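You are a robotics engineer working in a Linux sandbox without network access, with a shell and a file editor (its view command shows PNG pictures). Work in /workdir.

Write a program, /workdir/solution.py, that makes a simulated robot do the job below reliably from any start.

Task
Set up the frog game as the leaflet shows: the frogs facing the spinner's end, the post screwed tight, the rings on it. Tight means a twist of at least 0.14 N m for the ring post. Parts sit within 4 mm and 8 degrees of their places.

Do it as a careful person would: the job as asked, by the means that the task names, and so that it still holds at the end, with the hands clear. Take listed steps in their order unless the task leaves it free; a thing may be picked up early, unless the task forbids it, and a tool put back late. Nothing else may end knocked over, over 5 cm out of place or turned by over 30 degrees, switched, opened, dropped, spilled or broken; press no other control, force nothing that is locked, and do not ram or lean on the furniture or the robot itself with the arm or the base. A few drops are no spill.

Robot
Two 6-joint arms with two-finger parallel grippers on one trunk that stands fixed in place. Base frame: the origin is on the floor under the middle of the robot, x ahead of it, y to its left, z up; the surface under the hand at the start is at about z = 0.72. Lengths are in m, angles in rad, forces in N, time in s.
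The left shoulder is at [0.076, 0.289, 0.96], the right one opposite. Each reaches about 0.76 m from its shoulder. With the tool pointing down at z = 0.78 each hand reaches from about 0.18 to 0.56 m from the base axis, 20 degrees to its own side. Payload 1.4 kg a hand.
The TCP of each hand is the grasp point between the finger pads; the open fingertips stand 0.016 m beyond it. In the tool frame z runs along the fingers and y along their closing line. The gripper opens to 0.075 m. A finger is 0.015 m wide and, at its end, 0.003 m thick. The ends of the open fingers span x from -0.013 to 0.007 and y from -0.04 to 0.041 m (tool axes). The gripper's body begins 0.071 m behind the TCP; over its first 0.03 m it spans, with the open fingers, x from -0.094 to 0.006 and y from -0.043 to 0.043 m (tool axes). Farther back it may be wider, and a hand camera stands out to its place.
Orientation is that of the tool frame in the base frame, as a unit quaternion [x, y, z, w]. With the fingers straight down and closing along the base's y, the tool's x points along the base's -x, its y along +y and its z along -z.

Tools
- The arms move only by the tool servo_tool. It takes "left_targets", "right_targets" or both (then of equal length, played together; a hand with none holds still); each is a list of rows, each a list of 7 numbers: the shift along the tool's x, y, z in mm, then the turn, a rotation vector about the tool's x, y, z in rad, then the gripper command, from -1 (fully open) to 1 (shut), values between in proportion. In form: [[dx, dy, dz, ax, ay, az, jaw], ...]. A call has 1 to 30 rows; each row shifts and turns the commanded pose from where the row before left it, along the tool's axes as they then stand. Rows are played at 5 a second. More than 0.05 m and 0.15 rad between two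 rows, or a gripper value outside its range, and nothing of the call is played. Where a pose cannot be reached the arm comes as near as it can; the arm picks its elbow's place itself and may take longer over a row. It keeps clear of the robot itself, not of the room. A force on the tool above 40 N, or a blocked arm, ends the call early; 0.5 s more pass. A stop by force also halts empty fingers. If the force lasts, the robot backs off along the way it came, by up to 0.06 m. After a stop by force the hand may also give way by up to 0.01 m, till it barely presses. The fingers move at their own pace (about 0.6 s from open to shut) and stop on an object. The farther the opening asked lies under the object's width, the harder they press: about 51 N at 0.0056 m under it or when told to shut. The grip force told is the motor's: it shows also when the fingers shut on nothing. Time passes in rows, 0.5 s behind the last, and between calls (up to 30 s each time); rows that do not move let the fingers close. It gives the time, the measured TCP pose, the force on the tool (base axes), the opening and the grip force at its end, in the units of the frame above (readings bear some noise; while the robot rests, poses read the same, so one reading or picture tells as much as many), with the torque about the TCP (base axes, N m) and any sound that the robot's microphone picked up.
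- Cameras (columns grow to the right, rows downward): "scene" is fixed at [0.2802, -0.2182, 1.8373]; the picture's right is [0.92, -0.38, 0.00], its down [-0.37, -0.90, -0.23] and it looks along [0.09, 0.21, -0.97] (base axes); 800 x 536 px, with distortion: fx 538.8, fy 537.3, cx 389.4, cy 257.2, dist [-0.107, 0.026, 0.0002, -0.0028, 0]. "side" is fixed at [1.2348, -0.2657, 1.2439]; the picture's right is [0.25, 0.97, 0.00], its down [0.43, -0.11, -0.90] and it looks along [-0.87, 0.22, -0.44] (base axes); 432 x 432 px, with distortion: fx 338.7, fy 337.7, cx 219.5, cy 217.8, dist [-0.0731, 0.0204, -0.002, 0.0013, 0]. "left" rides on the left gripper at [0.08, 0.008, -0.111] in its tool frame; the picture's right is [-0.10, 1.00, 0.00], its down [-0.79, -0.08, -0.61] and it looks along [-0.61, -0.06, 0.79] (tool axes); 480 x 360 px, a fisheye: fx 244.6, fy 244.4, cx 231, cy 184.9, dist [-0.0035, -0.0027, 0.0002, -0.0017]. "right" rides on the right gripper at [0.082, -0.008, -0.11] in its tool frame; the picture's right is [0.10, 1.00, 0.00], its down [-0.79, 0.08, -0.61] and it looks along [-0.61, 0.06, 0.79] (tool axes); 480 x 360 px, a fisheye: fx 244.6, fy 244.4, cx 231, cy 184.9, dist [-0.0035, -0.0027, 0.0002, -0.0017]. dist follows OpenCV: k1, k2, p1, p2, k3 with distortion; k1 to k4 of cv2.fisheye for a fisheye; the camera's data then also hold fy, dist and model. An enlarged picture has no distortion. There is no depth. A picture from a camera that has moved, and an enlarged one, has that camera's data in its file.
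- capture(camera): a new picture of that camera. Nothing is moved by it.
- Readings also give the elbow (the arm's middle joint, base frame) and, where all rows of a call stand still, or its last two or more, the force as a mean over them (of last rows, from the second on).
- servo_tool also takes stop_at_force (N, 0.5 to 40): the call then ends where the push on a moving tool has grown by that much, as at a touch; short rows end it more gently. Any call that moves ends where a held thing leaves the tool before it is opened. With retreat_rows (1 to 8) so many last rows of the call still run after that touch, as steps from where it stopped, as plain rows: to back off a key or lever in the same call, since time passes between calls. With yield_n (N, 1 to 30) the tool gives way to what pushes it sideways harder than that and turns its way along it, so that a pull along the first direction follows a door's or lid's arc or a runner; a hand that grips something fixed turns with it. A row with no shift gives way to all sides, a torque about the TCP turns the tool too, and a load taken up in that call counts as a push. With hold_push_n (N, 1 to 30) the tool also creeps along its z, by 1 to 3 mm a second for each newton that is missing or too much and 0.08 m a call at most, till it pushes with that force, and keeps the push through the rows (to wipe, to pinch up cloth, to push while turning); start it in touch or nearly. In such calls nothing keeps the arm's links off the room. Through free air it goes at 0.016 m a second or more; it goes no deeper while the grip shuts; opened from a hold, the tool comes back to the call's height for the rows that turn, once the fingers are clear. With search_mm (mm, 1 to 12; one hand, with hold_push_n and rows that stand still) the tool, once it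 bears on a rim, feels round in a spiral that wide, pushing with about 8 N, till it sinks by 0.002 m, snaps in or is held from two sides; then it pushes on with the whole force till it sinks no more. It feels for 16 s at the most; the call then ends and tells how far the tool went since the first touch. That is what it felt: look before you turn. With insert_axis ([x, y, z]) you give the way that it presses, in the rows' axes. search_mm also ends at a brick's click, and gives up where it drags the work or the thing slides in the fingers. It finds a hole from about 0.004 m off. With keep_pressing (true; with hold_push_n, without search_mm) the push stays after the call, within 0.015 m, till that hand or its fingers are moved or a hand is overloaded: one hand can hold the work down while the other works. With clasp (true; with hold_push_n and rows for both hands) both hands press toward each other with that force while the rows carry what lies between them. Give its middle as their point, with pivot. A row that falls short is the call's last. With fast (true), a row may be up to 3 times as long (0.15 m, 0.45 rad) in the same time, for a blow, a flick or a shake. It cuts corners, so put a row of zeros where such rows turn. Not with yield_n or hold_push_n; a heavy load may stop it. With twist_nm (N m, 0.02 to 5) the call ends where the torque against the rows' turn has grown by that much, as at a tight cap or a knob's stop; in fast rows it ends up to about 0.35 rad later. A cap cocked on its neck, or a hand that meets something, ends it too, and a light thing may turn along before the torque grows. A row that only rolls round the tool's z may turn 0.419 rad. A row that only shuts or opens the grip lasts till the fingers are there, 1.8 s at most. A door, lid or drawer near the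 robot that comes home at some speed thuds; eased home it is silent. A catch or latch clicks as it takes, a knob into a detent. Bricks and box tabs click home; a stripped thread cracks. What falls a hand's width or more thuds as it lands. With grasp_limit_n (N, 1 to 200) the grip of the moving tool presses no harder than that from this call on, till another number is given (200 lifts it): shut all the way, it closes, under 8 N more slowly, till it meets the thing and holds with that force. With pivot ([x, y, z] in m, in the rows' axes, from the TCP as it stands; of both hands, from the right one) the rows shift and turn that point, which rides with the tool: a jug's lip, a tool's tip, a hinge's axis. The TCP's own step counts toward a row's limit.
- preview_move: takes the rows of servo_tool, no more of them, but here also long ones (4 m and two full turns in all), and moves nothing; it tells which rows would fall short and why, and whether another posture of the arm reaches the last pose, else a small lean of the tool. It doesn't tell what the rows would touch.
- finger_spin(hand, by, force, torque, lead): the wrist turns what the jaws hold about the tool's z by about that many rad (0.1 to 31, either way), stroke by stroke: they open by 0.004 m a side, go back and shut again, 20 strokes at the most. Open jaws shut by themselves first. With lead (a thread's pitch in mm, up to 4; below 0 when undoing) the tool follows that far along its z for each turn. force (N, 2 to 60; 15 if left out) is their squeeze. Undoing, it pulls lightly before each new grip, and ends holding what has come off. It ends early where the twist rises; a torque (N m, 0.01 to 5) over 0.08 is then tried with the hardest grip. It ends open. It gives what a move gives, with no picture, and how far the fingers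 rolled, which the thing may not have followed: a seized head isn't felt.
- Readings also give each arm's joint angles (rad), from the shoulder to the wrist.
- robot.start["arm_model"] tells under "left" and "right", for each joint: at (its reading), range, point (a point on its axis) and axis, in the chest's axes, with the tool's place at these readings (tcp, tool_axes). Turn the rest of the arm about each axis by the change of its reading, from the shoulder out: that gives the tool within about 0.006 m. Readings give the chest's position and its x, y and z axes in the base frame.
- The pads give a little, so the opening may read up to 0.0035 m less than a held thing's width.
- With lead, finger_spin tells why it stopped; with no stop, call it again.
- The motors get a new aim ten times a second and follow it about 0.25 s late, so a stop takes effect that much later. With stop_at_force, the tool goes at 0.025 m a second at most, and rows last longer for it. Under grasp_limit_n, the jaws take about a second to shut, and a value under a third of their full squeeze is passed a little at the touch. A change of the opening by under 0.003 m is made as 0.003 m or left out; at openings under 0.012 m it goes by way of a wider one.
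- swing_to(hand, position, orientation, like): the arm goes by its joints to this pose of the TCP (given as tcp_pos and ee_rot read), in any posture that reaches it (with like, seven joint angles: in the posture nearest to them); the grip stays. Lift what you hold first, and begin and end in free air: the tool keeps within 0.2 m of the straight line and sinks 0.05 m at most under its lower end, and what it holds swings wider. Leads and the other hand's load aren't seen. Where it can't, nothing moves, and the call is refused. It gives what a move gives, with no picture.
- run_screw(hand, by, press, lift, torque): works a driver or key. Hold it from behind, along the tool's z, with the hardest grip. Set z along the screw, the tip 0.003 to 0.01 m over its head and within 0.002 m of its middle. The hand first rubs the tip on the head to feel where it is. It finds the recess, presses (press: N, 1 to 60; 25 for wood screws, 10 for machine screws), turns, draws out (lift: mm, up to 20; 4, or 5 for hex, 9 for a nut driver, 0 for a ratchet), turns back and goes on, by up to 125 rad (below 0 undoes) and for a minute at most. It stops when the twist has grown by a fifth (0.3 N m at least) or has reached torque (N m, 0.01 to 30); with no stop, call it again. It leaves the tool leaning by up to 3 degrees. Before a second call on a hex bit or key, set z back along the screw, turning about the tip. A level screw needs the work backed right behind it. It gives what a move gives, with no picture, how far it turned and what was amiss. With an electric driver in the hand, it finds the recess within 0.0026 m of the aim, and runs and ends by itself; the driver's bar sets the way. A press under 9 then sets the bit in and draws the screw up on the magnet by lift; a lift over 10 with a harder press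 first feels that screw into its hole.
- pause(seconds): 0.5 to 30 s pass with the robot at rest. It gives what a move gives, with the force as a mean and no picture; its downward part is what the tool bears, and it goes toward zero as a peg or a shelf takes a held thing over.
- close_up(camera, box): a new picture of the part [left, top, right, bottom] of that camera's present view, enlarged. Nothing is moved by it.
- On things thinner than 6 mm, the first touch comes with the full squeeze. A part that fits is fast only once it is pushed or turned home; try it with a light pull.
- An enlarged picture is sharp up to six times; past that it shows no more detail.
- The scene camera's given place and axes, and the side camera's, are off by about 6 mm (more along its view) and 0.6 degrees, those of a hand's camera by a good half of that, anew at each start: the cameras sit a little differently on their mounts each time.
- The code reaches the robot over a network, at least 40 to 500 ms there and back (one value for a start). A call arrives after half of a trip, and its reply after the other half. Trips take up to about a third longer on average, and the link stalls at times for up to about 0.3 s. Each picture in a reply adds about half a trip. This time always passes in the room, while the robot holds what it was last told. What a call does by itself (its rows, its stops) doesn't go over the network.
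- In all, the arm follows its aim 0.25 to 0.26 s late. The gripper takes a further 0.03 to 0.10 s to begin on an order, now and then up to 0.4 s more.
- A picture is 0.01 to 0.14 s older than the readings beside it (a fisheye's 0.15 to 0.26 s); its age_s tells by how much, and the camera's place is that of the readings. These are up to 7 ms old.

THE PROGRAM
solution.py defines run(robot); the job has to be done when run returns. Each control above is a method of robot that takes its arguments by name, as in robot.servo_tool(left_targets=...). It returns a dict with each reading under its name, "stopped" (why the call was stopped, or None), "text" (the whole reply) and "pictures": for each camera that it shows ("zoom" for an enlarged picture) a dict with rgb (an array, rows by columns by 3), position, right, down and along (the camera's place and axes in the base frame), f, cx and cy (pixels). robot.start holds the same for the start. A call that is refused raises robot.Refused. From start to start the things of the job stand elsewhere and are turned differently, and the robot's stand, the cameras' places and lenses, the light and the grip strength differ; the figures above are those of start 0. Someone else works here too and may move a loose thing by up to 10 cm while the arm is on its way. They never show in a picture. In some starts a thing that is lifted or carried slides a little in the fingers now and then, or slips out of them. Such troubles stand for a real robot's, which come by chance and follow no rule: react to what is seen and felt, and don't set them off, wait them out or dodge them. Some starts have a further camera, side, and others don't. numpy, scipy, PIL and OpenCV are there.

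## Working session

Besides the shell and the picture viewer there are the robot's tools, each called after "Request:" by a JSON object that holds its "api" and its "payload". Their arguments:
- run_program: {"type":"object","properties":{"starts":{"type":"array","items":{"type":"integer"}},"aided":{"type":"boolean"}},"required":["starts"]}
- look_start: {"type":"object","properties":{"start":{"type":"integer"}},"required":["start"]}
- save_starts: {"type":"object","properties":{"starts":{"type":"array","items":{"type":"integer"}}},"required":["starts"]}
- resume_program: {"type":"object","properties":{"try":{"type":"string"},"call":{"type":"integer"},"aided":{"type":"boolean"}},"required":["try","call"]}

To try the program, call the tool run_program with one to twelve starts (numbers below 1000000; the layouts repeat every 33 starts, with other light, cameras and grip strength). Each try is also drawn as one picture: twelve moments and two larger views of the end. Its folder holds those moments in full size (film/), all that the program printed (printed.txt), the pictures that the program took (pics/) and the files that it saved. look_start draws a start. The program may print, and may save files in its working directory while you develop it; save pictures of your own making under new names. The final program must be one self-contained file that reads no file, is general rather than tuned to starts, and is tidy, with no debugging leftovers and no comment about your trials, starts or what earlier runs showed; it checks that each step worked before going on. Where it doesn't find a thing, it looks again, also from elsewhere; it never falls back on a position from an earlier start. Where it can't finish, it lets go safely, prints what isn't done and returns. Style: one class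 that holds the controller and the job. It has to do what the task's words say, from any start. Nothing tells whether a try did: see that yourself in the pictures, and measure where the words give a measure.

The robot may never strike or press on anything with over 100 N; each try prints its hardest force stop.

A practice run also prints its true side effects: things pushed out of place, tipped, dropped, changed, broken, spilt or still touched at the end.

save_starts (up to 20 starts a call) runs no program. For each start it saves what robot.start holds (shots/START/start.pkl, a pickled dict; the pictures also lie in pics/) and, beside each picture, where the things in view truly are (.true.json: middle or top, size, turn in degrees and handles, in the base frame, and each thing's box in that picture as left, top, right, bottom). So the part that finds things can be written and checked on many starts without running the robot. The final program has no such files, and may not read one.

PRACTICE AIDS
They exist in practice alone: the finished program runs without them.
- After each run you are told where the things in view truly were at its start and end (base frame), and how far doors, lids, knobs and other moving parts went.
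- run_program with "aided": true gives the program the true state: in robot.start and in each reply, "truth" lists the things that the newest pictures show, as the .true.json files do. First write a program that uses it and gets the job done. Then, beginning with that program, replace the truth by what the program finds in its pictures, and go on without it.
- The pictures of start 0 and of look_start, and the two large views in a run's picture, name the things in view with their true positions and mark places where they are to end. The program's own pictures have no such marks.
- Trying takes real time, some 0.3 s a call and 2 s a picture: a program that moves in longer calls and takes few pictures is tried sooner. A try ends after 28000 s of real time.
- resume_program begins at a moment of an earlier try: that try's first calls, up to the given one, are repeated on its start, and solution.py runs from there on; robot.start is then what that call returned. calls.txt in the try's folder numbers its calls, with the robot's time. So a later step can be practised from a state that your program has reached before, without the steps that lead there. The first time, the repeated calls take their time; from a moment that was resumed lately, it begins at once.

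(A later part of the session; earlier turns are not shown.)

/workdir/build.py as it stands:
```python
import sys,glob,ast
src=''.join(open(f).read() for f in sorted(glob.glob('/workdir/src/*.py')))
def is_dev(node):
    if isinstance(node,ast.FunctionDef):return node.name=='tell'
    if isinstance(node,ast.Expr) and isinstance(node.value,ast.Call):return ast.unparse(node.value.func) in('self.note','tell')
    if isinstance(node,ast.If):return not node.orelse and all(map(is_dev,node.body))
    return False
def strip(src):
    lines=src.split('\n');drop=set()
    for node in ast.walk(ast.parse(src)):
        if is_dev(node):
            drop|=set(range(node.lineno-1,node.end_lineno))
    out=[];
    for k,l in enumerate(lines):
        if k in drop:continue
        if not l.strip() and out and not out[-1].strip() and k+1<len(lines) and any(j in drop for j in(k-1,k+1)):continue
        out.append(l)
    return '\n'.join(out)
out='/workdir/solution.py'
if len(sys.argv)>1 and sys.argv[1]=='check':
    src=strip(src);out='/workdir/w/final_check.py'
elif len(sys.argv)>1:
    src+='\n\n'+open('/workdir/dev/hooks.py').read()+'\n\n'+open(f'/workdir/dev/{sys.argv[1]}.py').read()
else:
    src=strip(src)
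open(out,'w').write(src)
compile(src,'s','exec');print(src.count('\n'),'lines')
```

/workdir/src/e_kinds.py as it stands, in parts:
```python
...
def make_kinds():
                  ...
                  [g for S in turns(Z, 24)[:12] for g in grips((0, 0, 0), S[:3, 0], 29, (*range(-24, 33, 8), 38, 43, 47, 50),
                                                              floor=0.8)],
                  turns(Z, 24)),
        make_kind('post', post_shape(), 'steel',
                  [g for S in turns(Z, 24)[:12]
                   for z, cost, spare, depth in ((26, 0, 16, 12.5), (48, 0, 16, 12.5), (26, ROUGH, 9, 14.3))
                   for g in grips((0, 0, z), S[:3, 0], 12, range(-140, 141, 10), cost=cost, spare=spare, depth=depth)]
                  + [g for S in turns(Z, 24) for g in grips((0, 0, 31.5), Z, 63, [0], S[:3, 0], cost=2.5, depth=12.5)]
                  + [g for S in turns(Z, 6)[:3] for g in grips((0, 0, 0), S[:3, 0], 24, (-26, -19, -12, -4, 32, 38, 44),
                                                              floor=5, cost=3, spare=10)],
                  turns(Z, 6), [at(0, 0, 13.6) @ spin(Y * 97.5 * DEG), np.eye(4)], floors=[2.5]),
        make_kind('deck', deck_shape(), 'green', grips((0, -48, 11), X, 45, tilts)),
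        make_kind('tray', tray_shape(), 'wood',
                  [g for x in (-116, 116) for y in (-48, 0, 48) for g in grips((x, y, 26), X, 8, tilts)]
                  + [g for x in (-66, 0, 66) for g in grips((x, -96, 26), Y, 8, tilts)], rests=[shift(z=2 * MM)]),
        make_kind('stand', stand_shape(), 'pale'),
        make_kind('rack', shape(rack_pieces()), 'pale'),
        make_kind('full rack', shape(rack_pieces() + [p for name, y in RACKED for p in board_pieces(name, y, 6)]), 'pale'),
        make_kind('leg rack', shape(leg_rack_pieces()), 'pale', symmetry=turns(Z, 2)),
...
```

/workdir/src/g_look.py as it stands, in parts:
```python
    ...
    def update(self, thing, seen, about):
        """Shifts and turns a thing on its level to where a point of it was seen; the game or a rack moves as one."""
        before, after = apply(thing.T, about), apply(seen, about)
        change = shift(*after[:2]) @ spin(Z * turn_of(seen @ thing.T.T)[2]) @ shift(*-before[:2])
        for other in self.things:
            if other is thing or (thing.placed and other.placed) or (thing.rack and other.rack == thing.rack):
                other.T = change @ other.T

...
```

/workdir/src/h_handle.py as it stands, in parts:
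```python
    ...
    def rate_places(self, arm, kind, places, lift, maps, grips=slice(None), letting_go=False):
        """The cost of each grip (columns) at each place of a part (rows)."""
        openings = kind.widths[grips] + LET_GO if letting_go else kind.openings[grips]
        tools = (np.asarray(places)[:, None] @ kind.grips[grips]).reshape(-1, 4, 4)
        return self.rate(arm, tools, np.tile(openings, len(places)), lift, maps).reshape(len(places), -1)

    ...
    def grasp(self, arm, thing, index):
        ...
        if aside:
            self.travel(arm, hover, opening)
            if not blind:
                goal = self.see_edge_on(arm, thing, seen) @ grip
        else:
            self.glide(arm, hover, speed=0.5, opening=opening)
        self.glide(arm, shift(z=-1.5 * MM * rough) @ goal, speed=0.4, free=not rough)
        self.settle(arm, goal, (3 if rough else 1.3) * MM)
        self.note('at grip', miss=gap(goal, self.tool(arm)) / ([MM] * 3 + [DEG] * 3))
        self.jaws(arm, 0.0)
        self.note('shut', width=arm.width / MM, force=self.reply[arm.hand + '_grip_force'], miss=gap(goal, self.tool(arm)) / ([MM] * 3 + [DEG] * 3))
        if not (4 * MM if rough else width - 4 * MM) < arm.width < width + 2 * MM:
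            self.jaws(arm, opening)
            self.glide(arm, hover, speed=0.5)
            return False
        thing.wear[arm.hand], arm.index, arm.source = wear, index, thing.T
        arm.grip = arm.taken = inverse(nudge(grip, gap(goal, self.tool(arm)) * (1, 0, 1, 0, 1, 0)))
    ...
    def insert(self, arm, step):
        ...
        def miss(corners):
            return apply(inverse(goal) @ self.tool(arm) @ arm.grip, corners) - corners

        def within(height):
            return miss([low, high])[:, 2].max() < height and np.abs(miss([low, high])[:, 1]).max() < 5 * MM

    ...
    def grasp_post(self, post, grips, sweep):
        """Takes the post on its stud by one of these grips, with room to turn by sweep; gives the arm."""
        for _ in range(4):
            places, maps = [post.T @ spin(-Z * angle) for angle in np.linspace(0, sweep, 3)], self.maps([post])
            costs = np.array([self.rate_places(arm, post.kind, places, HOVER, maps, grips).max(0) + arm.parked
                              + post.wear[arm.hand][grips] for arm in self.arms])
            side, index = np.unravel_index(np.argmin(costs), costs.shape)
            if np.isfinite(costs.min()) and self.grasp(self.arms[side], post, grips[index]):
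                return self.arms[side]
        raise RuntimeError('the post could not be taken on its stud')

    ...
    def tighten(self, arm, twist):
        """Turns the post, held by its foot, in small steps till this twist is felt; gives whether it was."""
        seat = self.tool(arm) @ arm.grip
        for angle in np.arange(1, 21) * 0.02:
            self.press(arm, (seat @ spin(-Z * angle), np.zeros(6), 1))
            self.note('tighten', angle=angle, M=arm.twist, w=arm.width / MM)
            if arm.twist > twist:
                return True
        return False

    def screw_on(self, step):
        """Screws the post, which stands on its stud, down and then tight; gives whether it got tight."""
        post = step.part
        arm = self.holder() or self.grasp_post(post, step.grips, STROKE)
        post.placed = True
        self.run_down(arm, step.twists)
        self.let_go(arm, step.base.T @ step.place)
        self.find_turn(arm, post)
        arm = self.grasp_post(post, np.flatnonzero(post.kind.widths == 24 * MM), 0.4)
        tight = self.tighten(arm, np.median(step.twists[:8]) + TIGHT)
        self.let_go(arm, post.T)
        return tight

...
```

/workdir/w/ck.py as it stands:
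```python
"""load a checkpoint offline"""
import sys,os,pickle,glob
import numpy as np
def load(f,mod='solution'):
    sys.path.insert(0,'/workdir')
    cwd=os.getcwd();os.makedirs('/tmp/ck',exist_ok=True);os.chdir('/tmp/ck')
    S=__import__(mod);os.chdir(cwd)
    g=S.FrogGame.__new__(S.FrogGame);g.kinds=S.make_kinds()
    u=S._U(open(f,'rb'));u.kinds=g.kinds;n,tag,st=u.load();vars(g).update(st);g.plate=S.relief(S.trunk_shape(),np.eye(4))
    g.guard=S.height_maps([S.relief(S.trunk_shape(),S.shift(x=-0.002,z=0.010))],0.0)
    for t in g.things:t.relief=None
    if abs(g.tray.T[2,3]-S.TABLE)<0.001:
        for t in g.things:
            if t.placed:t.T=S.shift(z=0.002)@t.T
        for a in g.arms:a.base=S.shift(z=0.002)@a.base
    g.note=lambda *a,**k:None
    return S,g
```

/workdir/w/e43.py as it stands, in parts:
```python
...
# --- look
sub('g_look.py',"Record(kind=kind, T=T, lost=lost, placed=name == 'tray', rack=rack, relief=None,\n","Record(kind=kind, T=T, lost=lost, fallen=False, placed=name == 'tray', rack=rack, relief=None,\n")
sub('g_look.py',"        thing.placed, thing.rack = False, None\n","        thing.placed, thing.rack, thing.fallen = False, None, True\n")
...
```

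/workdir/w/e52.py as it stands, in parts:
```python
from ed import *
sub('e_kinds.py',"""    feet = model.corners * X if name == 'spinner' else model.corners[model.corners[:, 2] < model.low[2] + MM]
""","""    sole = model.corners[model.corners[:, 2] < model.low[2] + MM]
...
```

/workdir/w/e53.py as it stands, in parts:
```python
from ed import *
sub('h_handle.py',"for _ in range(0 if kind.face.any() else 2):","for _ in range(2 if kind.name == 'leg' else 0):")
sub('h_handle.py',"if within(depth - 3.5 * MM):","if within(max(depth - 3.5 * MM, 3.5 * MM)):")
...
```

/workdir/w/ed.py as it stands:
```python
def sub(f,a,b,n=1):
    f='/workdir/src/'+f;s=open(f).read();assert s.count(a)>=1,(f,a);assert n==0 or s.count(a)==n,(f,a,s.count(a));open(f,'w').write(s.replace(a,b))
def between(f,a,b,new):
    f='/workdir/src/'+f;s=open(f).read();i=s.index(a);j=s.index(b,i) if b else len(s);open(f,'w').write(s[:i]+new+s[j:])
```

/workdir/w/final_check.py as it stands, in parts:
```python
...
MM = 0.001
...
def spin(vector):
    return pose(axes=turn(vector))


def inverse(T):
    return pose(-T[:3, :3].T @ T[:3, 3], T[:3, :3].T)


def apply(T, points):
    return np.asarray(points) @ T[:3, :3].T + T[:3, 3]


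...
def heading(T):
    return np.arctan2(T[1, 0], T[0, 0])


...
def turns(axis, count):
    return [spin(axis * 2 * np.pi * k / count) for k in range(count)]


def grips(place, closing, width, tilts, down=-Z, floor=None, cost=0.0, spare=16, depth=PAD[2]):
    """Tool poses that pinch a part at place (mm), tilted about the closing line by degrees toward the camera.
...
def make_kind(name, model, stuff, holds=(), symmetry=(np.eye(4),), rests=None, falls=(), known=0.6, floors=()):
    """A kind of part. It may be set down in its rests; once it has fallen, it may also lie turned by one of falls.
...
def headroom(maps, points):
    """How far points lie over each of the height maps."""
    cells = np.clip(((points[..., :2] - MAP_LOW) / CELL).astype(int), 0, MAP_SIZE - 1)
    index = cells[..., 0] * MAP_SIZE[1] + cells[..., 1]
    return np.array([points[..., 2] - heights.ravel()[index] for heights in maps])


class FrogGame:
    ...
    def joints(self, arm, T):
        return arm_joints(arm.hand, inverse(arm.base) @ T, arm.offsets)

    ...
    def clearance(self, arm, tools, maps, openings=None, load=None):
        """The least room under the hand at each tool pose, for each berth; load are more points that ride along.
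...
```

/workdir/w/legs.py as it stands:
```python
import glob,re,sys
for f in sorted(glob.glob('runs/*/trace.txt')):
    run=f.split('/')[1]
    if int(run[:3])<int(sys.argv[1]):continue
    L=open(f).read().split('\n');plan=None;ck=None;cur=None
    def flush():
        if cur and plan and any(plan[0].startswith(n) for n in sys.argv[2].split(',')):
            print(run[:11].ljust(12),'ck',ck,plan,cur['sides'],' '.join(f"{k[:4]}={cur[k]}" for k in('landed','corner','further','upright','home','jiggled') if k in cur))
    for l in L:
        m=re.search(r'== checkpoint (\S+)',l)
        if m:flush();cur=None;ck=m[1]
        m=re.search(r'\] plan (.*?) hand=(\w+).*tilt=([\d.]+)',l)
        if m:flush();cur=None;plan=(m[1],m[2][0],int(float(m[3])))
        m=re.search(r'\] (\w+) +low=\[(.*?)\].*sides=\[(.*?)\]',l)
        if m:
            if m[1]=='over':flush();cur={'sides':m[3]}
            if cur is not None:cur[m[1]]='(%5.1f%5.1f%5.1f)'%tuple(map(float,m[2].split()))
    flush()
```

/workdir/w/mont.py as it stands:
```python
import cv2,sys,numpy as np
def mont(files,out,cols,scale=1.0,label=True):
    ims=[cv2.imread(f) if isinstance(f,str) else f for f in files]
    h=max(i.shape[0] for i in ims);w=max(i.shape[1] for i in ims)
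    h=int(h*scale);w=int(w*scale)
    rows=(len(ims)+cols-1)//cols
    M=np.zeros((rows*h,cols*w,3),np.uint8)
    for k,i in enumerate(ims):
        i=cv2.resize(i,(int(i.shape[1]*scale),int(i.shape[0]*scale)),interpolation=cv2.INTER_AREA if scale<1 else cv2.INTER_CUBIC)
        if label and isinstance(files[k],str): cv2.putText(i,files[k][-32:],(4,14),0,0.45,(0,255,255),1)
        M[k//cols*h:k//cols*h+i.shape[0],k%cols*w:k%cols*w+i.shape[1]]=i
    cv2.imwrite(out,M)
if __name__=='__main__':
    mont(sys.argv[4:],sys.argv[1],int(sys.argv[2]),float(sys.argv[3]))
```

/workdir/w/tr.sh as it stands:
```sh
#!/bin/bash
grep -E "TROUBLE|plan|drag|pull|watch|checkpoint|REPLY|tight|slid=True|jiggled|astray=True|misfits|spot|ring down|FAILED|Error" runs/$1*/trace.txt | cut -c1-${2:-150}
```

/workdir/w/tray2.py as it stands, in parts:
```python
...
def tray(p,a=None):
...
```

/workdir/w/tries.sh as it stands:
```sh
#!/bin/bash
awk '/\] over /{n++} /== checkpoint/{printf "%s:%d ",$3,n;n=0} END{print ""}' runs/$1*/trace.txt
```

```bash
cd /workdir; cat > w/foot.py <<'E'
from ck import *
import itertools
for run in ('049','050','051','052','053'):
    S,g=load(glob.glob(f'/workdir/runs/{run}*/ck_*_7_*.pkl')[0])
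    post=[t for t in g.things if t.kind.name=='post'][0]
    rel=S.inverse(g.tray.T)@post.T
    print(run,post.T[:3,3].round(3),(rel[:3,3]*1e3).round(1),'yaw in tray',round(np.degrees(S.heading(rel))%60,1),'tray',round(np.degrees(S.heading(g.tray.T)),1))
    maps=g.maps([post]);tilts=list(range(-50,61,5))
    for floor in (5,7):
     for spare in (10,7):
      ok={}
      for k,Sx in enumerate(S.turns(S.Z,6)[:3]):
        for j,h in enumerate(S.grips((0,0,0),Sx[:3,0],24,tilts,floor=floor,cost=3,spare=spare)):
            kind=S.make_kind('post',post.kind.model,'steel',[h],rests=post.kind.rests)
            if not len(kind.grips):continue
            places=[post.T@S.spin(S.Z*(-a)) for a in np.linspace(0,0.16,3)]
            c=np.array([g.rate_places(a,kind,places,S.HOVER,maps).max(0) for a in g.arms]).min()
            if np.isfinite(c):ok.setdefault((k,j//len(tilts)),[]).append(f'{tilts[j%len(tilts)]}'+'*'*int(c<2.5))
      print('  ',floor,spare,' | '.join(f"{k}: {' '.join(v)}" for k,v in ok.items()))
E
cd w; OMP_NUM_THREADS=1 python3 foot.py
```

```text
049 [0.32 0.01 0.73] [  85. -128.    8.] yaw in tray 59.9 tray -92.2
   5 10 (1, 0): 55
   5 7 (1, 0): 55 | (1, 1): -5
   7 10 (1, 0): 55
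   7 7 (0, 1): 30 | (1, 0): 55 | (1, 1): -5 0
050 [0.32 0.12 0.73] [  85. -128.    8.] yaw in tray 0.2 tray -91.0
   5 10 (0, 0): -20 -15 -10 | (1, 0): -35 -30 -25 -20 -15 | (1, 1): 55 | (2, 0): 55
   5 7 (0, 0): -20 -15 -10 | (1, 0): -35* -30* -25 -20 -15 -10 | (1, 1): 55 | (2, 0): 55 | (2, 1): -5
   7 10 (0, 0): -20 -15 -10 | (1, 0): -35 -30 -25 -20 -15 | (1, 1): 55 | (2, 0): 55
   7 7 (0, 0): -20 -15 -10 | (1, 0): -35* -30* -25 -20 -15 -10 | (1, 1): 30 55 | (2, 0): 55 | (2, 1): -5 0
051 [ 0.4  -0.06  0.73] [  85. -128.    8.] yaw in tray 5.8 tray -94.9
   5 10 (0, 1): 35* 55* | (1, 1): 35 55 | (2, 0): 55 | (2, 1): -35 -30 -25 -20 -15 -10 -5
   5 7 (0, 1): 35* 55* | (1, 0): -15 | (1, 1): 35 55 | (2, 0): 55 | (2, 1): -35* -30* -25* -20 -15 -10 -5
   7 10 (0, 1): 35* 55* | (1, 1): 35 55 | (2, 0): 55 | (2, 1): -35 -30 -25 -20 -15 -10 -5 0
   7 7 (0, 1): 35* 55* | (1, 0): -15 | (1, 1): 30 35 55 | (2, 0): 55 | (2, 1): -35* -30* -25* -20 -15 -10 -5 0 5
052 [ 0.29 -0.    0.73] [  85. -128.    8.] yaw in tray 1.1 tray -87.3
   5 10 (0, 0): -20 -15 | (1, 1): -25 -20 -15 -10
   5 7 (0, 0): -20 -15 -10 | (1, 1): -25 -20 -15 -10 -5
   7 10 (0, 0): -20 -15 | (0, 1): 30 | (1, 1): -25 -20 -15 -10
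   7 7 (0, 0): -20 -15 -10 | (0, 1): 30 | (1, 1): -25 -20 -15 -10 -5 0 5
053 [ 0.31 -0.04  0.73] [  85. -128.    8.] yaw in tray 0.6 tray -90.9
   5 10 (0, 1): 55 | (1, 0): 55 | (1, 1): -35 -30 -25 -20 -15 -10 -5
   5 7 (0, 1): 35 55 | (1, 0): 55* | (1, 1): -35 -30 -25 -20 -15 -10 -5
   7 10 (0, 1): 30 55 | (1, 0): 55 | (1, 1): -35 -30 -25 -20 -15 -10 -5
   7 7 (0, 1): 30 35 55* | (1, 0): 55* | (1, 1): -35 -30 -25 -20 -15 -10 -5 0 5
```

```bash
cd /workdir; cat > w/foot2.py <<'E'
from ck import *
S,g=load(glob.glob(f'/workdir/runs/051*/ck_*_7_*.pkl')[0])
post=[t for t in g.things if t.kind.name=='post'][0]
maps=g.maps([post]);tilts=list(range(20,66,5))
for j,h in enumerate(S.grips((0,0,0),S.X,24,tilts,floor=5,cost=3,spare=10)):
    if j<len(tilts):continue
    kind=S.make_kind('post',post.kind.model,'steel',[h],rests=post.kind.rests)
    T=post.T@h[0]
    a=g.arms[1];pts=S.apply(T,a.body.points+a.body.opening*h[2]);hr=S.headroom(maps,pts)[0]-a.body.margin;k=hr.argmin()
    print(tilts[j%len(tilts)],len(kind.grips),[round(float(g.joints(a,T)[1]),2) for a in g.arms],(g.clearance(a,T[None],maps,h[2])[:,0]*1e3).round(),(a.body.points[k]*1e3).round(),(pts[k]*1e3).round())
E
cd w; OMP_NUM_THREADS=1 python3 foot2.py
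```

```text
20 1 [0.37, 0.54] [-27. -37. -46.] [-57.   0. -22.] [444. -75. 792.]
25 1 [0.41, 0.58] [-21. -31. -41.] [-47. -12. -15.] [434. -88. 786.]
30 1 [0.45, 0.61] [ -8. -18. -29.] [-57.   0. -22.] [434. -75. 799.]
35 1 [0.48, 0.64] [  5.   4. -26.] [ 6.  0. 16.] [399. -42. 735.]
40 0 [0.51, 0.67] [ 5.  5. -3.] [ 6.  0. 16.] [400. -42. 735.]
45 0 [0.54, 0.7] [5. 5. 5.] [ 6.  0. 16.] [401. -42. 735.]
50 0 [0.56, 0.73] [5. 5. 5.] [ 6.  0. 16.] [402. -42. 735.]
55 1 [0.58, 0.74] [3. 3. 3.] [ 107.  -22. -117.] [236. -83. 729.]
60 1 [0.6, 0.7] [-12. -12. -12.] [ 107.  -22. -117.] [238. -83. 714.]
65 1 [0.61, 0.54] [-26. -26. -26.] [ 107.  -22. -117.] [241. -83. 700.]
```

```bash
cd /workdir; python3 w/mont.py w/m.png 2 0.8 runs/053*/v0303.jpg runs/053*/v0305.jpg runs/052*/v0265.jpg runs/051*/v0335.jpg; grep -n "def circle" -A5 src/a_geom.py
```

```text
137:def circle(middle, radius, count, axis=Z, phase=0.0):
138-    a = phase + np.arange(count) * 2 * np.pi / count
139-    first = X if abs(axis[0]) < 0.5 else Y
140-    out = np.outer(np.cos(a), first) + np.outer(np.sin(a), np.cross(axis, first))
141-    return np.asarray(middle, float) + radius * out, out
142-
```

View /workdir/w/m.png

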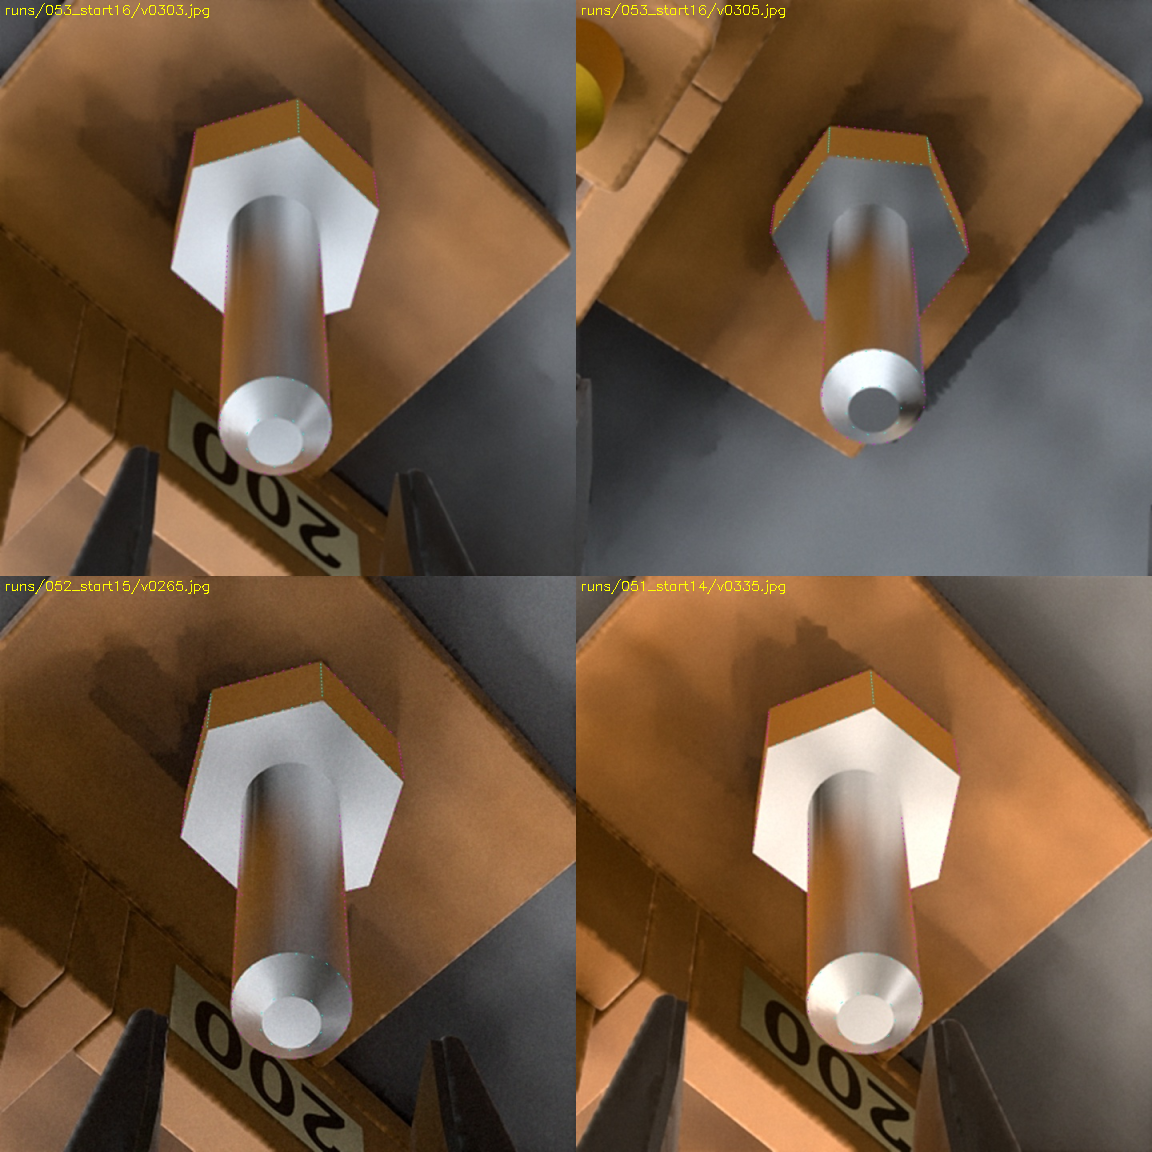

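```bash
cd /workdir; cat > w/e54.py <<'E'
from ed import *
sub('e_kinds.py',"""                  + [g for S in turns(Z, 6)[:3] for g in grips((0, 0, 0), S[:3, 0], 24, (-26, -19, -12, -4, 32, 38, 44),
                                                              floor=5, cost=3, spare=10)],
""","""                  + [g for S, cost in zip(turns(Z, 12), (4.5, 3) * 3)
                     for g in grips((0, 0, 0), S[:3, 0], 24, (*range(-30, 3, 8), 33, 39, 45, 51), floor=5, cost=cost, spare=10)],
""")
sub('h_handle.py',"""                              + post.wear[arm.hand][grips] for arm in self.arms])""","""                              + (post.kind.costs + post.wear[arm.hand])[grips] for arm in self.arms])""")
sub('h_handle.py',"np.arange(1, 21) * 0.02","np.arange(1, 11) * 0.02")
sub('h_handle.py',"post.kind.widths == 24 * MM), 0.4)","post.kind.widths == 24 * MM), 0.2)")
sub('h_handle.py',"np.abs(miss([low, high])[:, 1]).max() < 5 * MM","np.abs(miss([low, high])[:, 1]).max() < 7 * MM")
sub('g_look.py',"""        for other in self.things:
            if other is thing or (thing.placed and other.placed) or (thing.rack and other.rack == thing.rack):
""","""        game = thing.placed and (thing is self.tray or thing is self.deck)
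        for other in self.things:
            if other is thing or (game and other.placed) or (thing.rack and other.rack == thing.rack):
""")
sub('h_handle.py',"""        self.note('at grip', miss""","""        self.note('at grip', index=index, closing=np.degrees(np.arctan2(grip[1, 1], grip[0, 1])), miss""")
E
cd w && python3 e54.py; cd ..; python3 build.py p3; cat > w/foot.py <<'E'
from ck import *
for run in ('049','050','051','052','053'):
    S,g=load(glob.glob(f'/workdir/runs/{run}*/ck_*_7_*.pkl')[0])
    post=[t for t in g.things if t.kind.name=='post'][0]
    grips=np.flatnonzero(post.kind.widths==24*S.MM);maps=g.maps([post])
    print(run,post.T[:3,3].round(3),np.degrees(S.heading(post.T))%60,len(grips))
    for dyaw in (-4,0,4):
        places=[post.T@S.spin(S.Z*(dyaw*S.DEG-a)) for a in np.linspace(0,0.2,3)]
        c=np.array([g.rate_places(a,post.kind,places,S.HOVER,maps,grips).max(0) for a in g.arms])
        f=post.kind.costs[grips]==3
        print('  ',dyaw,'flats',np.sort(c[:,f].ravel())[:6].round(1),'corners',np.sort(c[:,~f].ravel())[:6].round(1))
E
cd w; OMP_NUM_THREADS=1 python3 foot.py
```

```text
2410 lines
049 [0.32 0.01 0.73] 27.69726025400425 90
   -4 flats [1.  1.4 1.6 1.7 2.7 2.9] corners [5.3 inf inf inf inf inf]
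   0 flats [0.9 1.  1.3 1.3 1.4 2.8] corners [inf inf inf inf inf inf]
   4 flats [1.  1.1 1.1 2.9 3.  3.1] corners [inf inf inf inf inf inf]
050 [0.32 0.12 0.73] 29.228964491203854 90
   -4 flats [1.5 2.1 3.3 3.4 3.7 4. ] corners [1.5 2.1 2.9 3.  3.1 4.1]
   0 flats [1.4 1.7 3.3 3.4 3.7 4. ] corners [2.9 3.  3.1 3.2 inf inf]
   4 flats [1.4 1.6 1.9 2.1 3.3 3.4] corners [3.  3.1 inf inf inf inf]
051 [ 0.4  -0.06  0.73] 30.867199286160513 90
   -4 flats [1.2 1.2 1.2 1.3 1.3 1.3] corners [3.2 3.2 3.2 3.4 3.9 4.2]
   0 flats [1.1 1.2 1.2 1.2 1.3 1.3] corners [3.  3.1 3.1 3.3 3.3 3.6]
   4 flats [1.1 1.2 1.3 1.3 1.3 1.3] corners [3.  3.1 3.3 3.5 inf inf]
052 [ 0.29 -0.    0.73] 33.757438904990735 90
   -4 flats [0.9 1.1 2.9 inf inf inf] corners [3.3 inf inf inf inf inf]
   0 flats [1.  1.2 2.9 inf inf inf] corners [3.  3.1 3.2 inf inf inf]
   4 flats [1.  2.9 2.9 inf inf inf] corners [2.9 3.  3.2 3.3 inf inf]
053 [ 0.31 -0.04  0.73] 29.698296467560652 90
   -4 flats [1.  1.3 1.9 2.9 3.  3. ] corners [2.9 3.  3.2 3.6 inf inf]
   0 flats [1.  1.  1.  1.6 3.  inf] corners [2.9 3.  3.2 3.4 inf inf]
   4 flats [1.  1.1 1.2 3.  3.  3.1] corners [2.9 3.  3.1 3.3 inf inf]
```

```bash
cd /workdir; cp solution.py w/sol_copy.py; head -5 w/plan.py; (OMP_NUM_THREADS=1 python3 w/full.py real "range(0,12)" -v > w/full54.txt 2>&1 &)
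```

```text
import sys,time;sys.path[:0]=['dev','w']
from fit import *
class R:pass
r=R();r.start=pickle.load(open('shots/0/start.pkl','rb'));g=FrogGame(r)
g.note=lambda *a,**k:None
```

Request:
{"api": "run_program", "payload": {"starts": [17]}}

```text
start 17: the program ran to its end; ended at 1500 s after 688 calls; force stops 0; side effects: none; picture: runs/054_start17/film.png
truly, at the start (base frame, m): green game deck middle [0.499, 0.47, 0.76], turned -99.0 degrees; blue lane divider middle [0.627, -0.051, 0.748], turned -29.0 degrees; red side board middle [0.59, -0.118, 0.763], turned -29.0 degrees; blue lane divider middle [0.608, -0.084, 0.748], turned -29.0 degrees; red side board middle [0.572, -0.151, 0.763], turned -29.0 degrees; yellow back board middle [0.554, -0.185, 0.783], turned -29.0 degrees; game leg middle [0.315, 0.52, 0.77], turned -84.0 degrees; game leg middle [0.321, 0.468, 0.77], turned -84.0 degrees; game leg middle [0.326, 0.417, 0.77], turned -84.0 degrees; game leg middle [0.332, 0.365, 0.77], turned -84.0 degrees; large brass frog middle [0.333, -0.174, 0.749], turned 131.0 degrees; small brass frog middle [0.412, -0.084, 0.742], turned -137.0 degrees; small brass frog middle [0.434, -0.284, 0.742], turned 154.0 degrees; paddle spinner middle [0.632, 0.051, 0.73], turned -32.0 degrees; brass throwing ring middle [0.397, -0.02, 0.724], turned 156.0 degrees; brass throwing ring middle [0.427, -0.153, 0.724], turned 165.0 degrees
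truly, at the end (base frame, m): green game deck middle [0.454, 0.15, 0.823], turned -90.0 degrees; blue lane divider middle [0.456, 0.182, 0.752], turned 0.0 degrees; red side board middle [0.453, 0.253, 0.85], turned 0.0 degrees; blue lane divider middle [0.454, 0.118, 0.752], turned 0.0 degrees; red side board middle [0.453, 0.047, 0.85], turned 0.0 degrees; yellow back board middle [0.539, 0.15, 0.87], turned 90.0 degrees; game leg middle [0.371, 0.253, 0.775], turned 90.0 degrees; game leg middle [0.537, 0.047, 0.775], turned 180.0 degrees; game leg middle [0.537, 0.253, 0.775], turned -90.0 degrees; game leg middle [0.371, 0.047, 0.775], turned -90.0 degrees; large brass frog middle [0.489, 0.15, 0.842], turned -89.0 degrees; small brass frog middle [0.493, 0.21, 0.835], turned -90.0 degrees; small brass frog middle [0.494, 0.09, 0.835], turned -89.0 degrees; paddle spinner middle [0.406, 0.15, 0.832], turned 90.0 degrees; brass throwing ring middle [0.326, 0.065, 0.766], turned 21.0 degrees; brass throwing ring middle [0.326, 0.064, 0.757], turned 39.0 degrees
DONE
```

```bash
cd /workdir; w/tries.sh 054; w/tr.sh 054 | grep -vE "checkpoint|drag pull|spot|misfits"; python3 w/legs.py 54 leg; grep -B8 tighten runs/054*/trace.txt | cut -c1-140; grep -E "inspect" runs/054*/trace.txt | cut -c1-110 | tail -5; grep -oE "^[0-9]+ (ok|BAD)|po:[^ ]*" w/full54.txt | tr '\n' ' '
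```

```text
-1:0 0:0 1:2 2:1 3:1 4:1 5:1 6:1 7:1 8:1 9:1 10:1 11:1 12:1 13:1 14:1 15:1 16:1 17:1 18:1 19:1 
[34 98s] plan spinner hand=left cost=11.75 rest=True tilt=44.0 rough=True
[42] REPLY stopped in row 5 (left hand): the held thing left the tool; the commanded pose is now the measured one []
[43 124s] TROUBLE the left arm was stopped: stopped in row 5 (left hand): the held thing left the tool; the commanded pose is now the measured one 
[44 126s] plan divider hand=left cost=2.49 rest=False tilt=42.0 rough=False
[70 177s] watch sup=1.00 n=207 sh=0.81 off=[ 0.94 -0.02 -4.57 -0.2   2.55  0.11]
[84 208s] plan divider hand=left cost=2.52 rest=False tilt=42.0 rough=False
[105 251s] plan leg hand=left cost=1.09 rest=False tilt=18.0 rough=False
[124 287s] plan leg hand=left cost=1.58 rest=False tilt=34.0 rough=False
[148 332s] plan leg hand=left cost=0.8 rest=False tilt=10.0 rough=False
[169 369s] plan leg hand=left cost=0.69 rest=False tilt=2.0 rough=False
[197 421s] plan post hand=right cost=9.12 rest=True tilt=7.5 rough=False
[210 458s] plan post hand=right cost=5.69 rest=True tilt=47.5 rough=False
[221] REPLY stopped in row 19 (right hand): the held thing left the tool; the commanded pose is now the measured one []
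[222 487s] TROUBLE the right arm was stopped: stopped in row 19 (right hand): the held thing left the tool; the commanded pose is now the measured one
[225 492s] plan post hand=right cost=11.79 rest=True tilt=26.54 rough=False
[241 529s] plan post hand=left cost=5.94 rest=True tilt=47.5 rough=False
[258 574s] plan post hand=left cost=1.14 rest=False tilt=0.0 rough=False
[264] REPLY stopped in row 5 (left hand): the held thing left the tool; the commanded pose is now the measured one []
[265 589s] TROUBLE the left arm was stopped: stopped in row 5 (left hand): the held thing left the tool; the commanded pose is now the measured one 
[268 594s] plan post hand=left cost=1.14 rest=False tilt=0.0 rough=False
[361 792s] tighten angle=0.02 M=0.18 w=25.9
[362 792s] tighten angle=0.04 M=0.26 w=25.9
[363 794s] tighten angle=0.06 M=0.18 w=25.9
[364 795s] tighten angle=0.08 M=0.26 w=25.9
[365 796s] tighten angle=0.1 M=0.29 w=25.9
[366 797s] tighten angle=0.12 M=0.24 w=25.9
[367 798s] tighten angle=0.14 M=0.31 w=25.9
[369 801s] plan deck hand=left cost=0.98 rest=False tilt=10.0 rough=False
[388 838s] plan large frog hand=right cost=4.72 rest=True tilt=2.0 rough=False
[403 876s] plan large frog hand=left cost=1.57 rest=False tilt=18.0 rough=False
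[427 925s] plan small frog hand=left cost=1.92 rest=False tilt=26.0 rough=False
[446 966s] plan small frog hand=right cost=5.37 rest=True tilt=2.0 rough=False
[463 1006s] plan small frog hand=left cost=2.14 rest=False tilt=26.0 rough=False
[489 1059s] plan spinner hand=right cost=13.85 rest=True tilt=40.0 rough=True
[498 1085s] held spinner sup=0.72 n=195 sh=0.87 off=[-4.31 -6.27 -0.6  -3.6   4.36  1.21] slid=True
[502 1092s] plan spinner hand=left cost=1.84 rest=False tilt=20.0 rough=False
[505 1104s] plan spinner hand=left cost=1.57 rest=False tilt=20.0 rough=False
[527 1139s] plan back board hand=right cost=4.45 rest=False tilt=66.0 rough=False
[550 1194s] plan side board hand=left cost=3.07 rest=False tilt=50.0 rough=False
[577 1260s] plan side board hand=right cost=2.12 rest=False tilt=26.0 rough=False
[600 1313s] plan ring hand=right cost=1.08 rest=False tilt=16.0 rough=False
[617 1351s] ring down=-32.0 left=0.0
[621 1356s] plan ring hand=right cost=1.2 rest=False tilt=8.0 rough=False
[639 1401s] ring down=-24.0 left=0.0
[643 1406s] plan ring hand=right cost=1.25 rest=False tilt=16.0 rough=False
[661 1449s] ring down=-14.0 left=0.0
[665 1454s] plan ring hand=right cost=1.48 rest=False tilt=8.0 rough=False
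[681 1485s] ring down=-6.0 left=0.0
054_start17  ck 2 ('leg', 'l', 18) -1 -1 land=( -3.5 -3.8 25.0) corn=(  2.0  0.6 22.4) upri=(  0.8  0.5 18.0) home=(  0.1 -0.7 -2.3)
054_start17  ck 3 ('leg', 'l', 34) -1 -1 land=( -5.7 -6.5 28.0) corn=(  0.8  0.5 25.6) furt=(  1.8  4.2 22.8) upri=(  0.9  4.7 13.7) home=(  1.0  4.2  0.6)
054_start17  ck 4 ('leg', 'l', 10) -1 -1 land=( -4.3 -3.3 24.9) corn=(  2.6  1.2 20.8) upri=(  1.5  1.5 17.6) home=(  1.2  0.1 -1.3)
054_start17  ck 5 ('leg', 'l', 2)  1 -1 land=( -4.8 -2.4 22.7) corn=(  2.2  3.1 20.9) upri=(  1.6  3.4 18.0) home=(  1.7  1.6 -2.4)
[340 752s] stroke total=20.6 M=0.1 first=-0.2 last=1.1
[344 761s] stroke total=21.9 M=0.1 first=-0.2 last=1.1
[348 770s] stroke total=23.2 M=0.07 first=-0.2 last=1.1
[352 778s] stroke total=24.5 M=0.1 first=-0.2 last=1.1
[355 782s] turn sup=0.78 n=222 sh=1.00 yaw=37.28
[357 785s] locate post sup=0.95 n=98 sh=1.00 off=[-0.85  0.27 -0.96 -0.58 -0.35  0.82]
[359 789s] at grip index=1705 closing=30.0 miss=[-0.19 -0.32  0.09  0.18  0.14  0.02]
[360 790s] shut width=25.9 force=49.8 miss=[-0.24 -0.29  0.23  0.1   0.16  0.03]
[361 792s] tighten angle=0.02 M=0.18 w=25.9
[362 792s] tighten angle=0.04 M=0.26 w=25.9
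[363 794s] tighten angle=0.06 M=0.18 w=25.9
[364 795s] tighten angle=0.08 M=0.26 w=25.9
[365 796s] tighten angle=0.1 M=0.29 w=25.9
[366 797s] tighten angle=0.12 M=0.24 w=25.9
[367 798s] tighten angle=0.14 M=0.31 w=25.9
[600 1313s] inspect sup=0.99 n=136 sh=0.65 off=[-0.51 -0.18 -0.12 -0.19 -0.29  0.01]
[621 1356s] inspect sup=0.85 n=96 sh=0.66 off=[-0.78  0.88 -0.1   0.39  0.11 -0.  ]
[643 1406s] inspect sup=0.89 n=75 sh=0.51 off=[ 0.43  0.53  0.3   0.09 -0.08 -0.  ]
[665 1454s] inspect sup=0.83 n=109 sh=0.76 off=[-0.16  0.85 -0.15  0.3   0.02 -0.  ]
[685 1490s] inspect sup=0.82 n=114 sh=0.78 off=[-1.05  1.38 -0.02  0.24  0.11 -0.  ]
0 ok po:r10/19>r5/48>r1/0 1 ok po:r6/48>r1/0 2 ok po:r9/3>r6/48>r1/0 3 ok po:r9/17>r6/48>r1/0 4 ok po:r9/8>r5/48>r1/0 5 ok po:r18/35R>l8/48>l3/0 6 ok po:r9/8>r5/48>r1/0 7 ok po:r11/3>l8/48>l3/0 8 ok po:r12/33>l6/48>l1/0 9 ok po:r9/3>l6/48>l1/0 10 ok po:r11/19>r6/48>r1/0 11 ok po:r10/27>l6/48>r1/0 
```

```bash
cd /workdir; awk '/== checkpoint 6 /{p=1} /== checkpoint 7 /{p=0} p' runs/054*/trace.txt | tail -48 | cut -c1-150; python3 w/mont.py w/m.png 2 0.7 runs/054*/v0355.jpg runs/054*/v0357.jpg runs/054*/v0603.jpg runs/054*/v061*.jpg; ls runs/054*/v06[01]*.jpg
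```

```text
[251 558s] shut width=10.4 force=49.9 miss=[-2.    0.13  0.31  0.05 -0.38 -0.18]
[254 567s] held post sup=0.92 n=63 sh=0.43 off=[-0.06 -0.08  1.83 -0.25 -0.8  -0.01] slid=False
[258 574s] plan post hand=left cost=1.14 rest=False tilt=0.0 rough=False
[260 582s] locate post sup=0.89 n=200 sh=1.00 off=[-0.93 -1.43 -2.15  0.34 -0.51 -0.26]
[262 585s] at grip index=873 closing=90.0 miss=[-0.3   0.54 -0.29 -0.17  0.28 -0.08]
[263 586s] shut width=10.4 force=49.9 miss=[-0.25  0.86  0.28  0.01  0.22 -0.08]
[264] REPLY stopped in row 5 (left hand): the held thing left the tool; the commanded pose is now the measured one []
[265 589s] TROUBLE the left arm was stopped: stopped in row 5 (left hand): the held thing left the tool; the commanded pose is now the measured one 
[268 594s] locate post sup=0.91 n=111 sh=1.00 off=[-4.45  4.97  0.95 -0.04  0.58  0.34]
[268 594s] plan post hand=left cost=1.14 rest=False tilt=0.0 rough=False
[270 597s] locate post sup=0.88 n=200 sh=1.00 off=[ 3.03 -0.08 -1.8   0.34 -0.72  0.69]
[272 601s] at grip index=873 closing=90.0 miss=[-0.12  0.25  0.62 -0.08  0.08 -0.19]
[273 602s] shut width=10.4 force=50.2 miss=[-0.21  0.22  1.4  -0.23 -0.05 -0.06]
[276 611s] held post sup=0.84 n=157 sh=0.79 off=[-0.95 -0.06 -0.5   0.19  0.16  0.03] slid=False
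[276 611s] locate tray sup=0.83 n=284 sh=0.30 off=[ 1.1   0.04 -0.8  -0.09  0.03  0.03]
[277 614s] over     off=[ 0.6  -0.27 13.98  0.07  0.04  0.01]
[278 616s] landed   off=[-0.32 -0.54  1.36 -0.34 -0.15  0.02]
[279 617s] home     off=[ 0.52 -0.19  1.65 -0.1  -0.24  0.  ]
[280 620s] stroke total=1.1 M=0.06 first=-0.2 last=1.1
[284 629s] stroke total=2.4 M=0.05 first=-0.2 last=1.1
[288 638s] stroke total=3.7 M=0.09 first=-0.2 last=1.1
[292 647s] stroke total=5.0 M=0.07 first=-0.2 last=1.1
[296 656s] stroke total=6.3 M=0.09 first=-0.2 last=1.1
[300 665s] stroke total=7.6 M=0.08 first=-0.2 last=1.1
[304 674s] stroke total=8.9 M=0.09 first=-0.2 last=1.1
[308 682s] stroke total=10.2 M=0.1 first=-0.2 last=1.1
[312 691s] stroke total=11.5 M=0.07 first=-0.2 last=1.1
[316 700s] stroke total=12.8 M=0.12 first=-0.2 last=1.1
[320 708s] stroke total=14.1 M=0.05 first=-0.2 last=1.1
[324 717s] stroke total=15.4 M=0.07 first=-0.2 last=1.1
[328 726s] stroke total=16.7 M=0.01 first=-0.2 last=1.1
[332 735s] stroke total=18.0 M=0.07 first=-0.2 last=1.1
[336 744s] stroke total=19.3 M=0.13 first=-0.2 last=1.1
[340 752s] stroke total=20.6 M=0.1 first=-0.2 last=1.1
[344 761s] stroke total=21.9 M=0.1 first=-0.2 last=1.1
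[348 770s] stroke total=23.2 M=0.07 first=-0.2 last=1.1
[352 778s] stroke total=24.5 M=0.1 first=-0.2 last=1.1
[355 782s] turn sup=0.78 n=222 sh=1.00 yaw=37.28
[357 785s] locate post sup=0.95 n=98 sh=1.00 off=[-0.85  0.27 -0.96 -0.58 -0.35  0.82]
[359 789s] at grip index=1705 closing=30.0 miss=[-0.19 -0.32  0.09  0.18  0.14  0.02]
[360 790s] shut width=25.9 force=49.8 miss=[-0.24 -0.29  0.23  0.1   0.16  0.03]
[361 792s] tighten angle=0.02 M=0.18 w=25.9
[362 792s] tighten angle=0.04 M=0.26 w=25.9
[363 794s] tighten angle=0.06 M=0.18 w=25.9
[364 795s] tighten angle=0.08 M=0.26 w=25.9
[365 796s] tighten angle=0.1 M=0.29 w=25.9
[366 797s] tighten angle=0.12 M=0.24 w=25.9
[367 798s] tighten angle=0.14 M=0.31 w=25.9
runs/054_start17/v0600.jpg
runs/054_start17/v0602.jpg
runs/054_start17/v0612.jpg[ WARN:0@0.041] global loadsave.cpp:275 findDecoder imread_('runs/054*/v0603.jpg'): can't open/read file: check file path/integrity
Traceback (most recent call last):
  File "/workdir/w/mont.py", line 14, in <module>
    mont(sys.argv[4:],sys.argv[1],int(sys.argv[2]),float(sys.argv[3]))
    ~~~~^^^^^^^^^^^^^^^^^^^^^^^^^^^^^^^^^^^^^^^^^^^^^^^^^^^^^^^^^^^^^^
  File "/workdir/w/mont.py", line 4, in mont
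    h=max(i.shape[0] for i in ims);w=max(i.shape[1] for i in ims)
  File "/workdir/w/mont.py", line 4, in <genexpr>
    h=max(i.shape[0] for i in ims);w=max(i.shape[1] for i in ims)
          ^^^^^^^
AttributeError: 'NoneType' object has no attribute 'shape'
```

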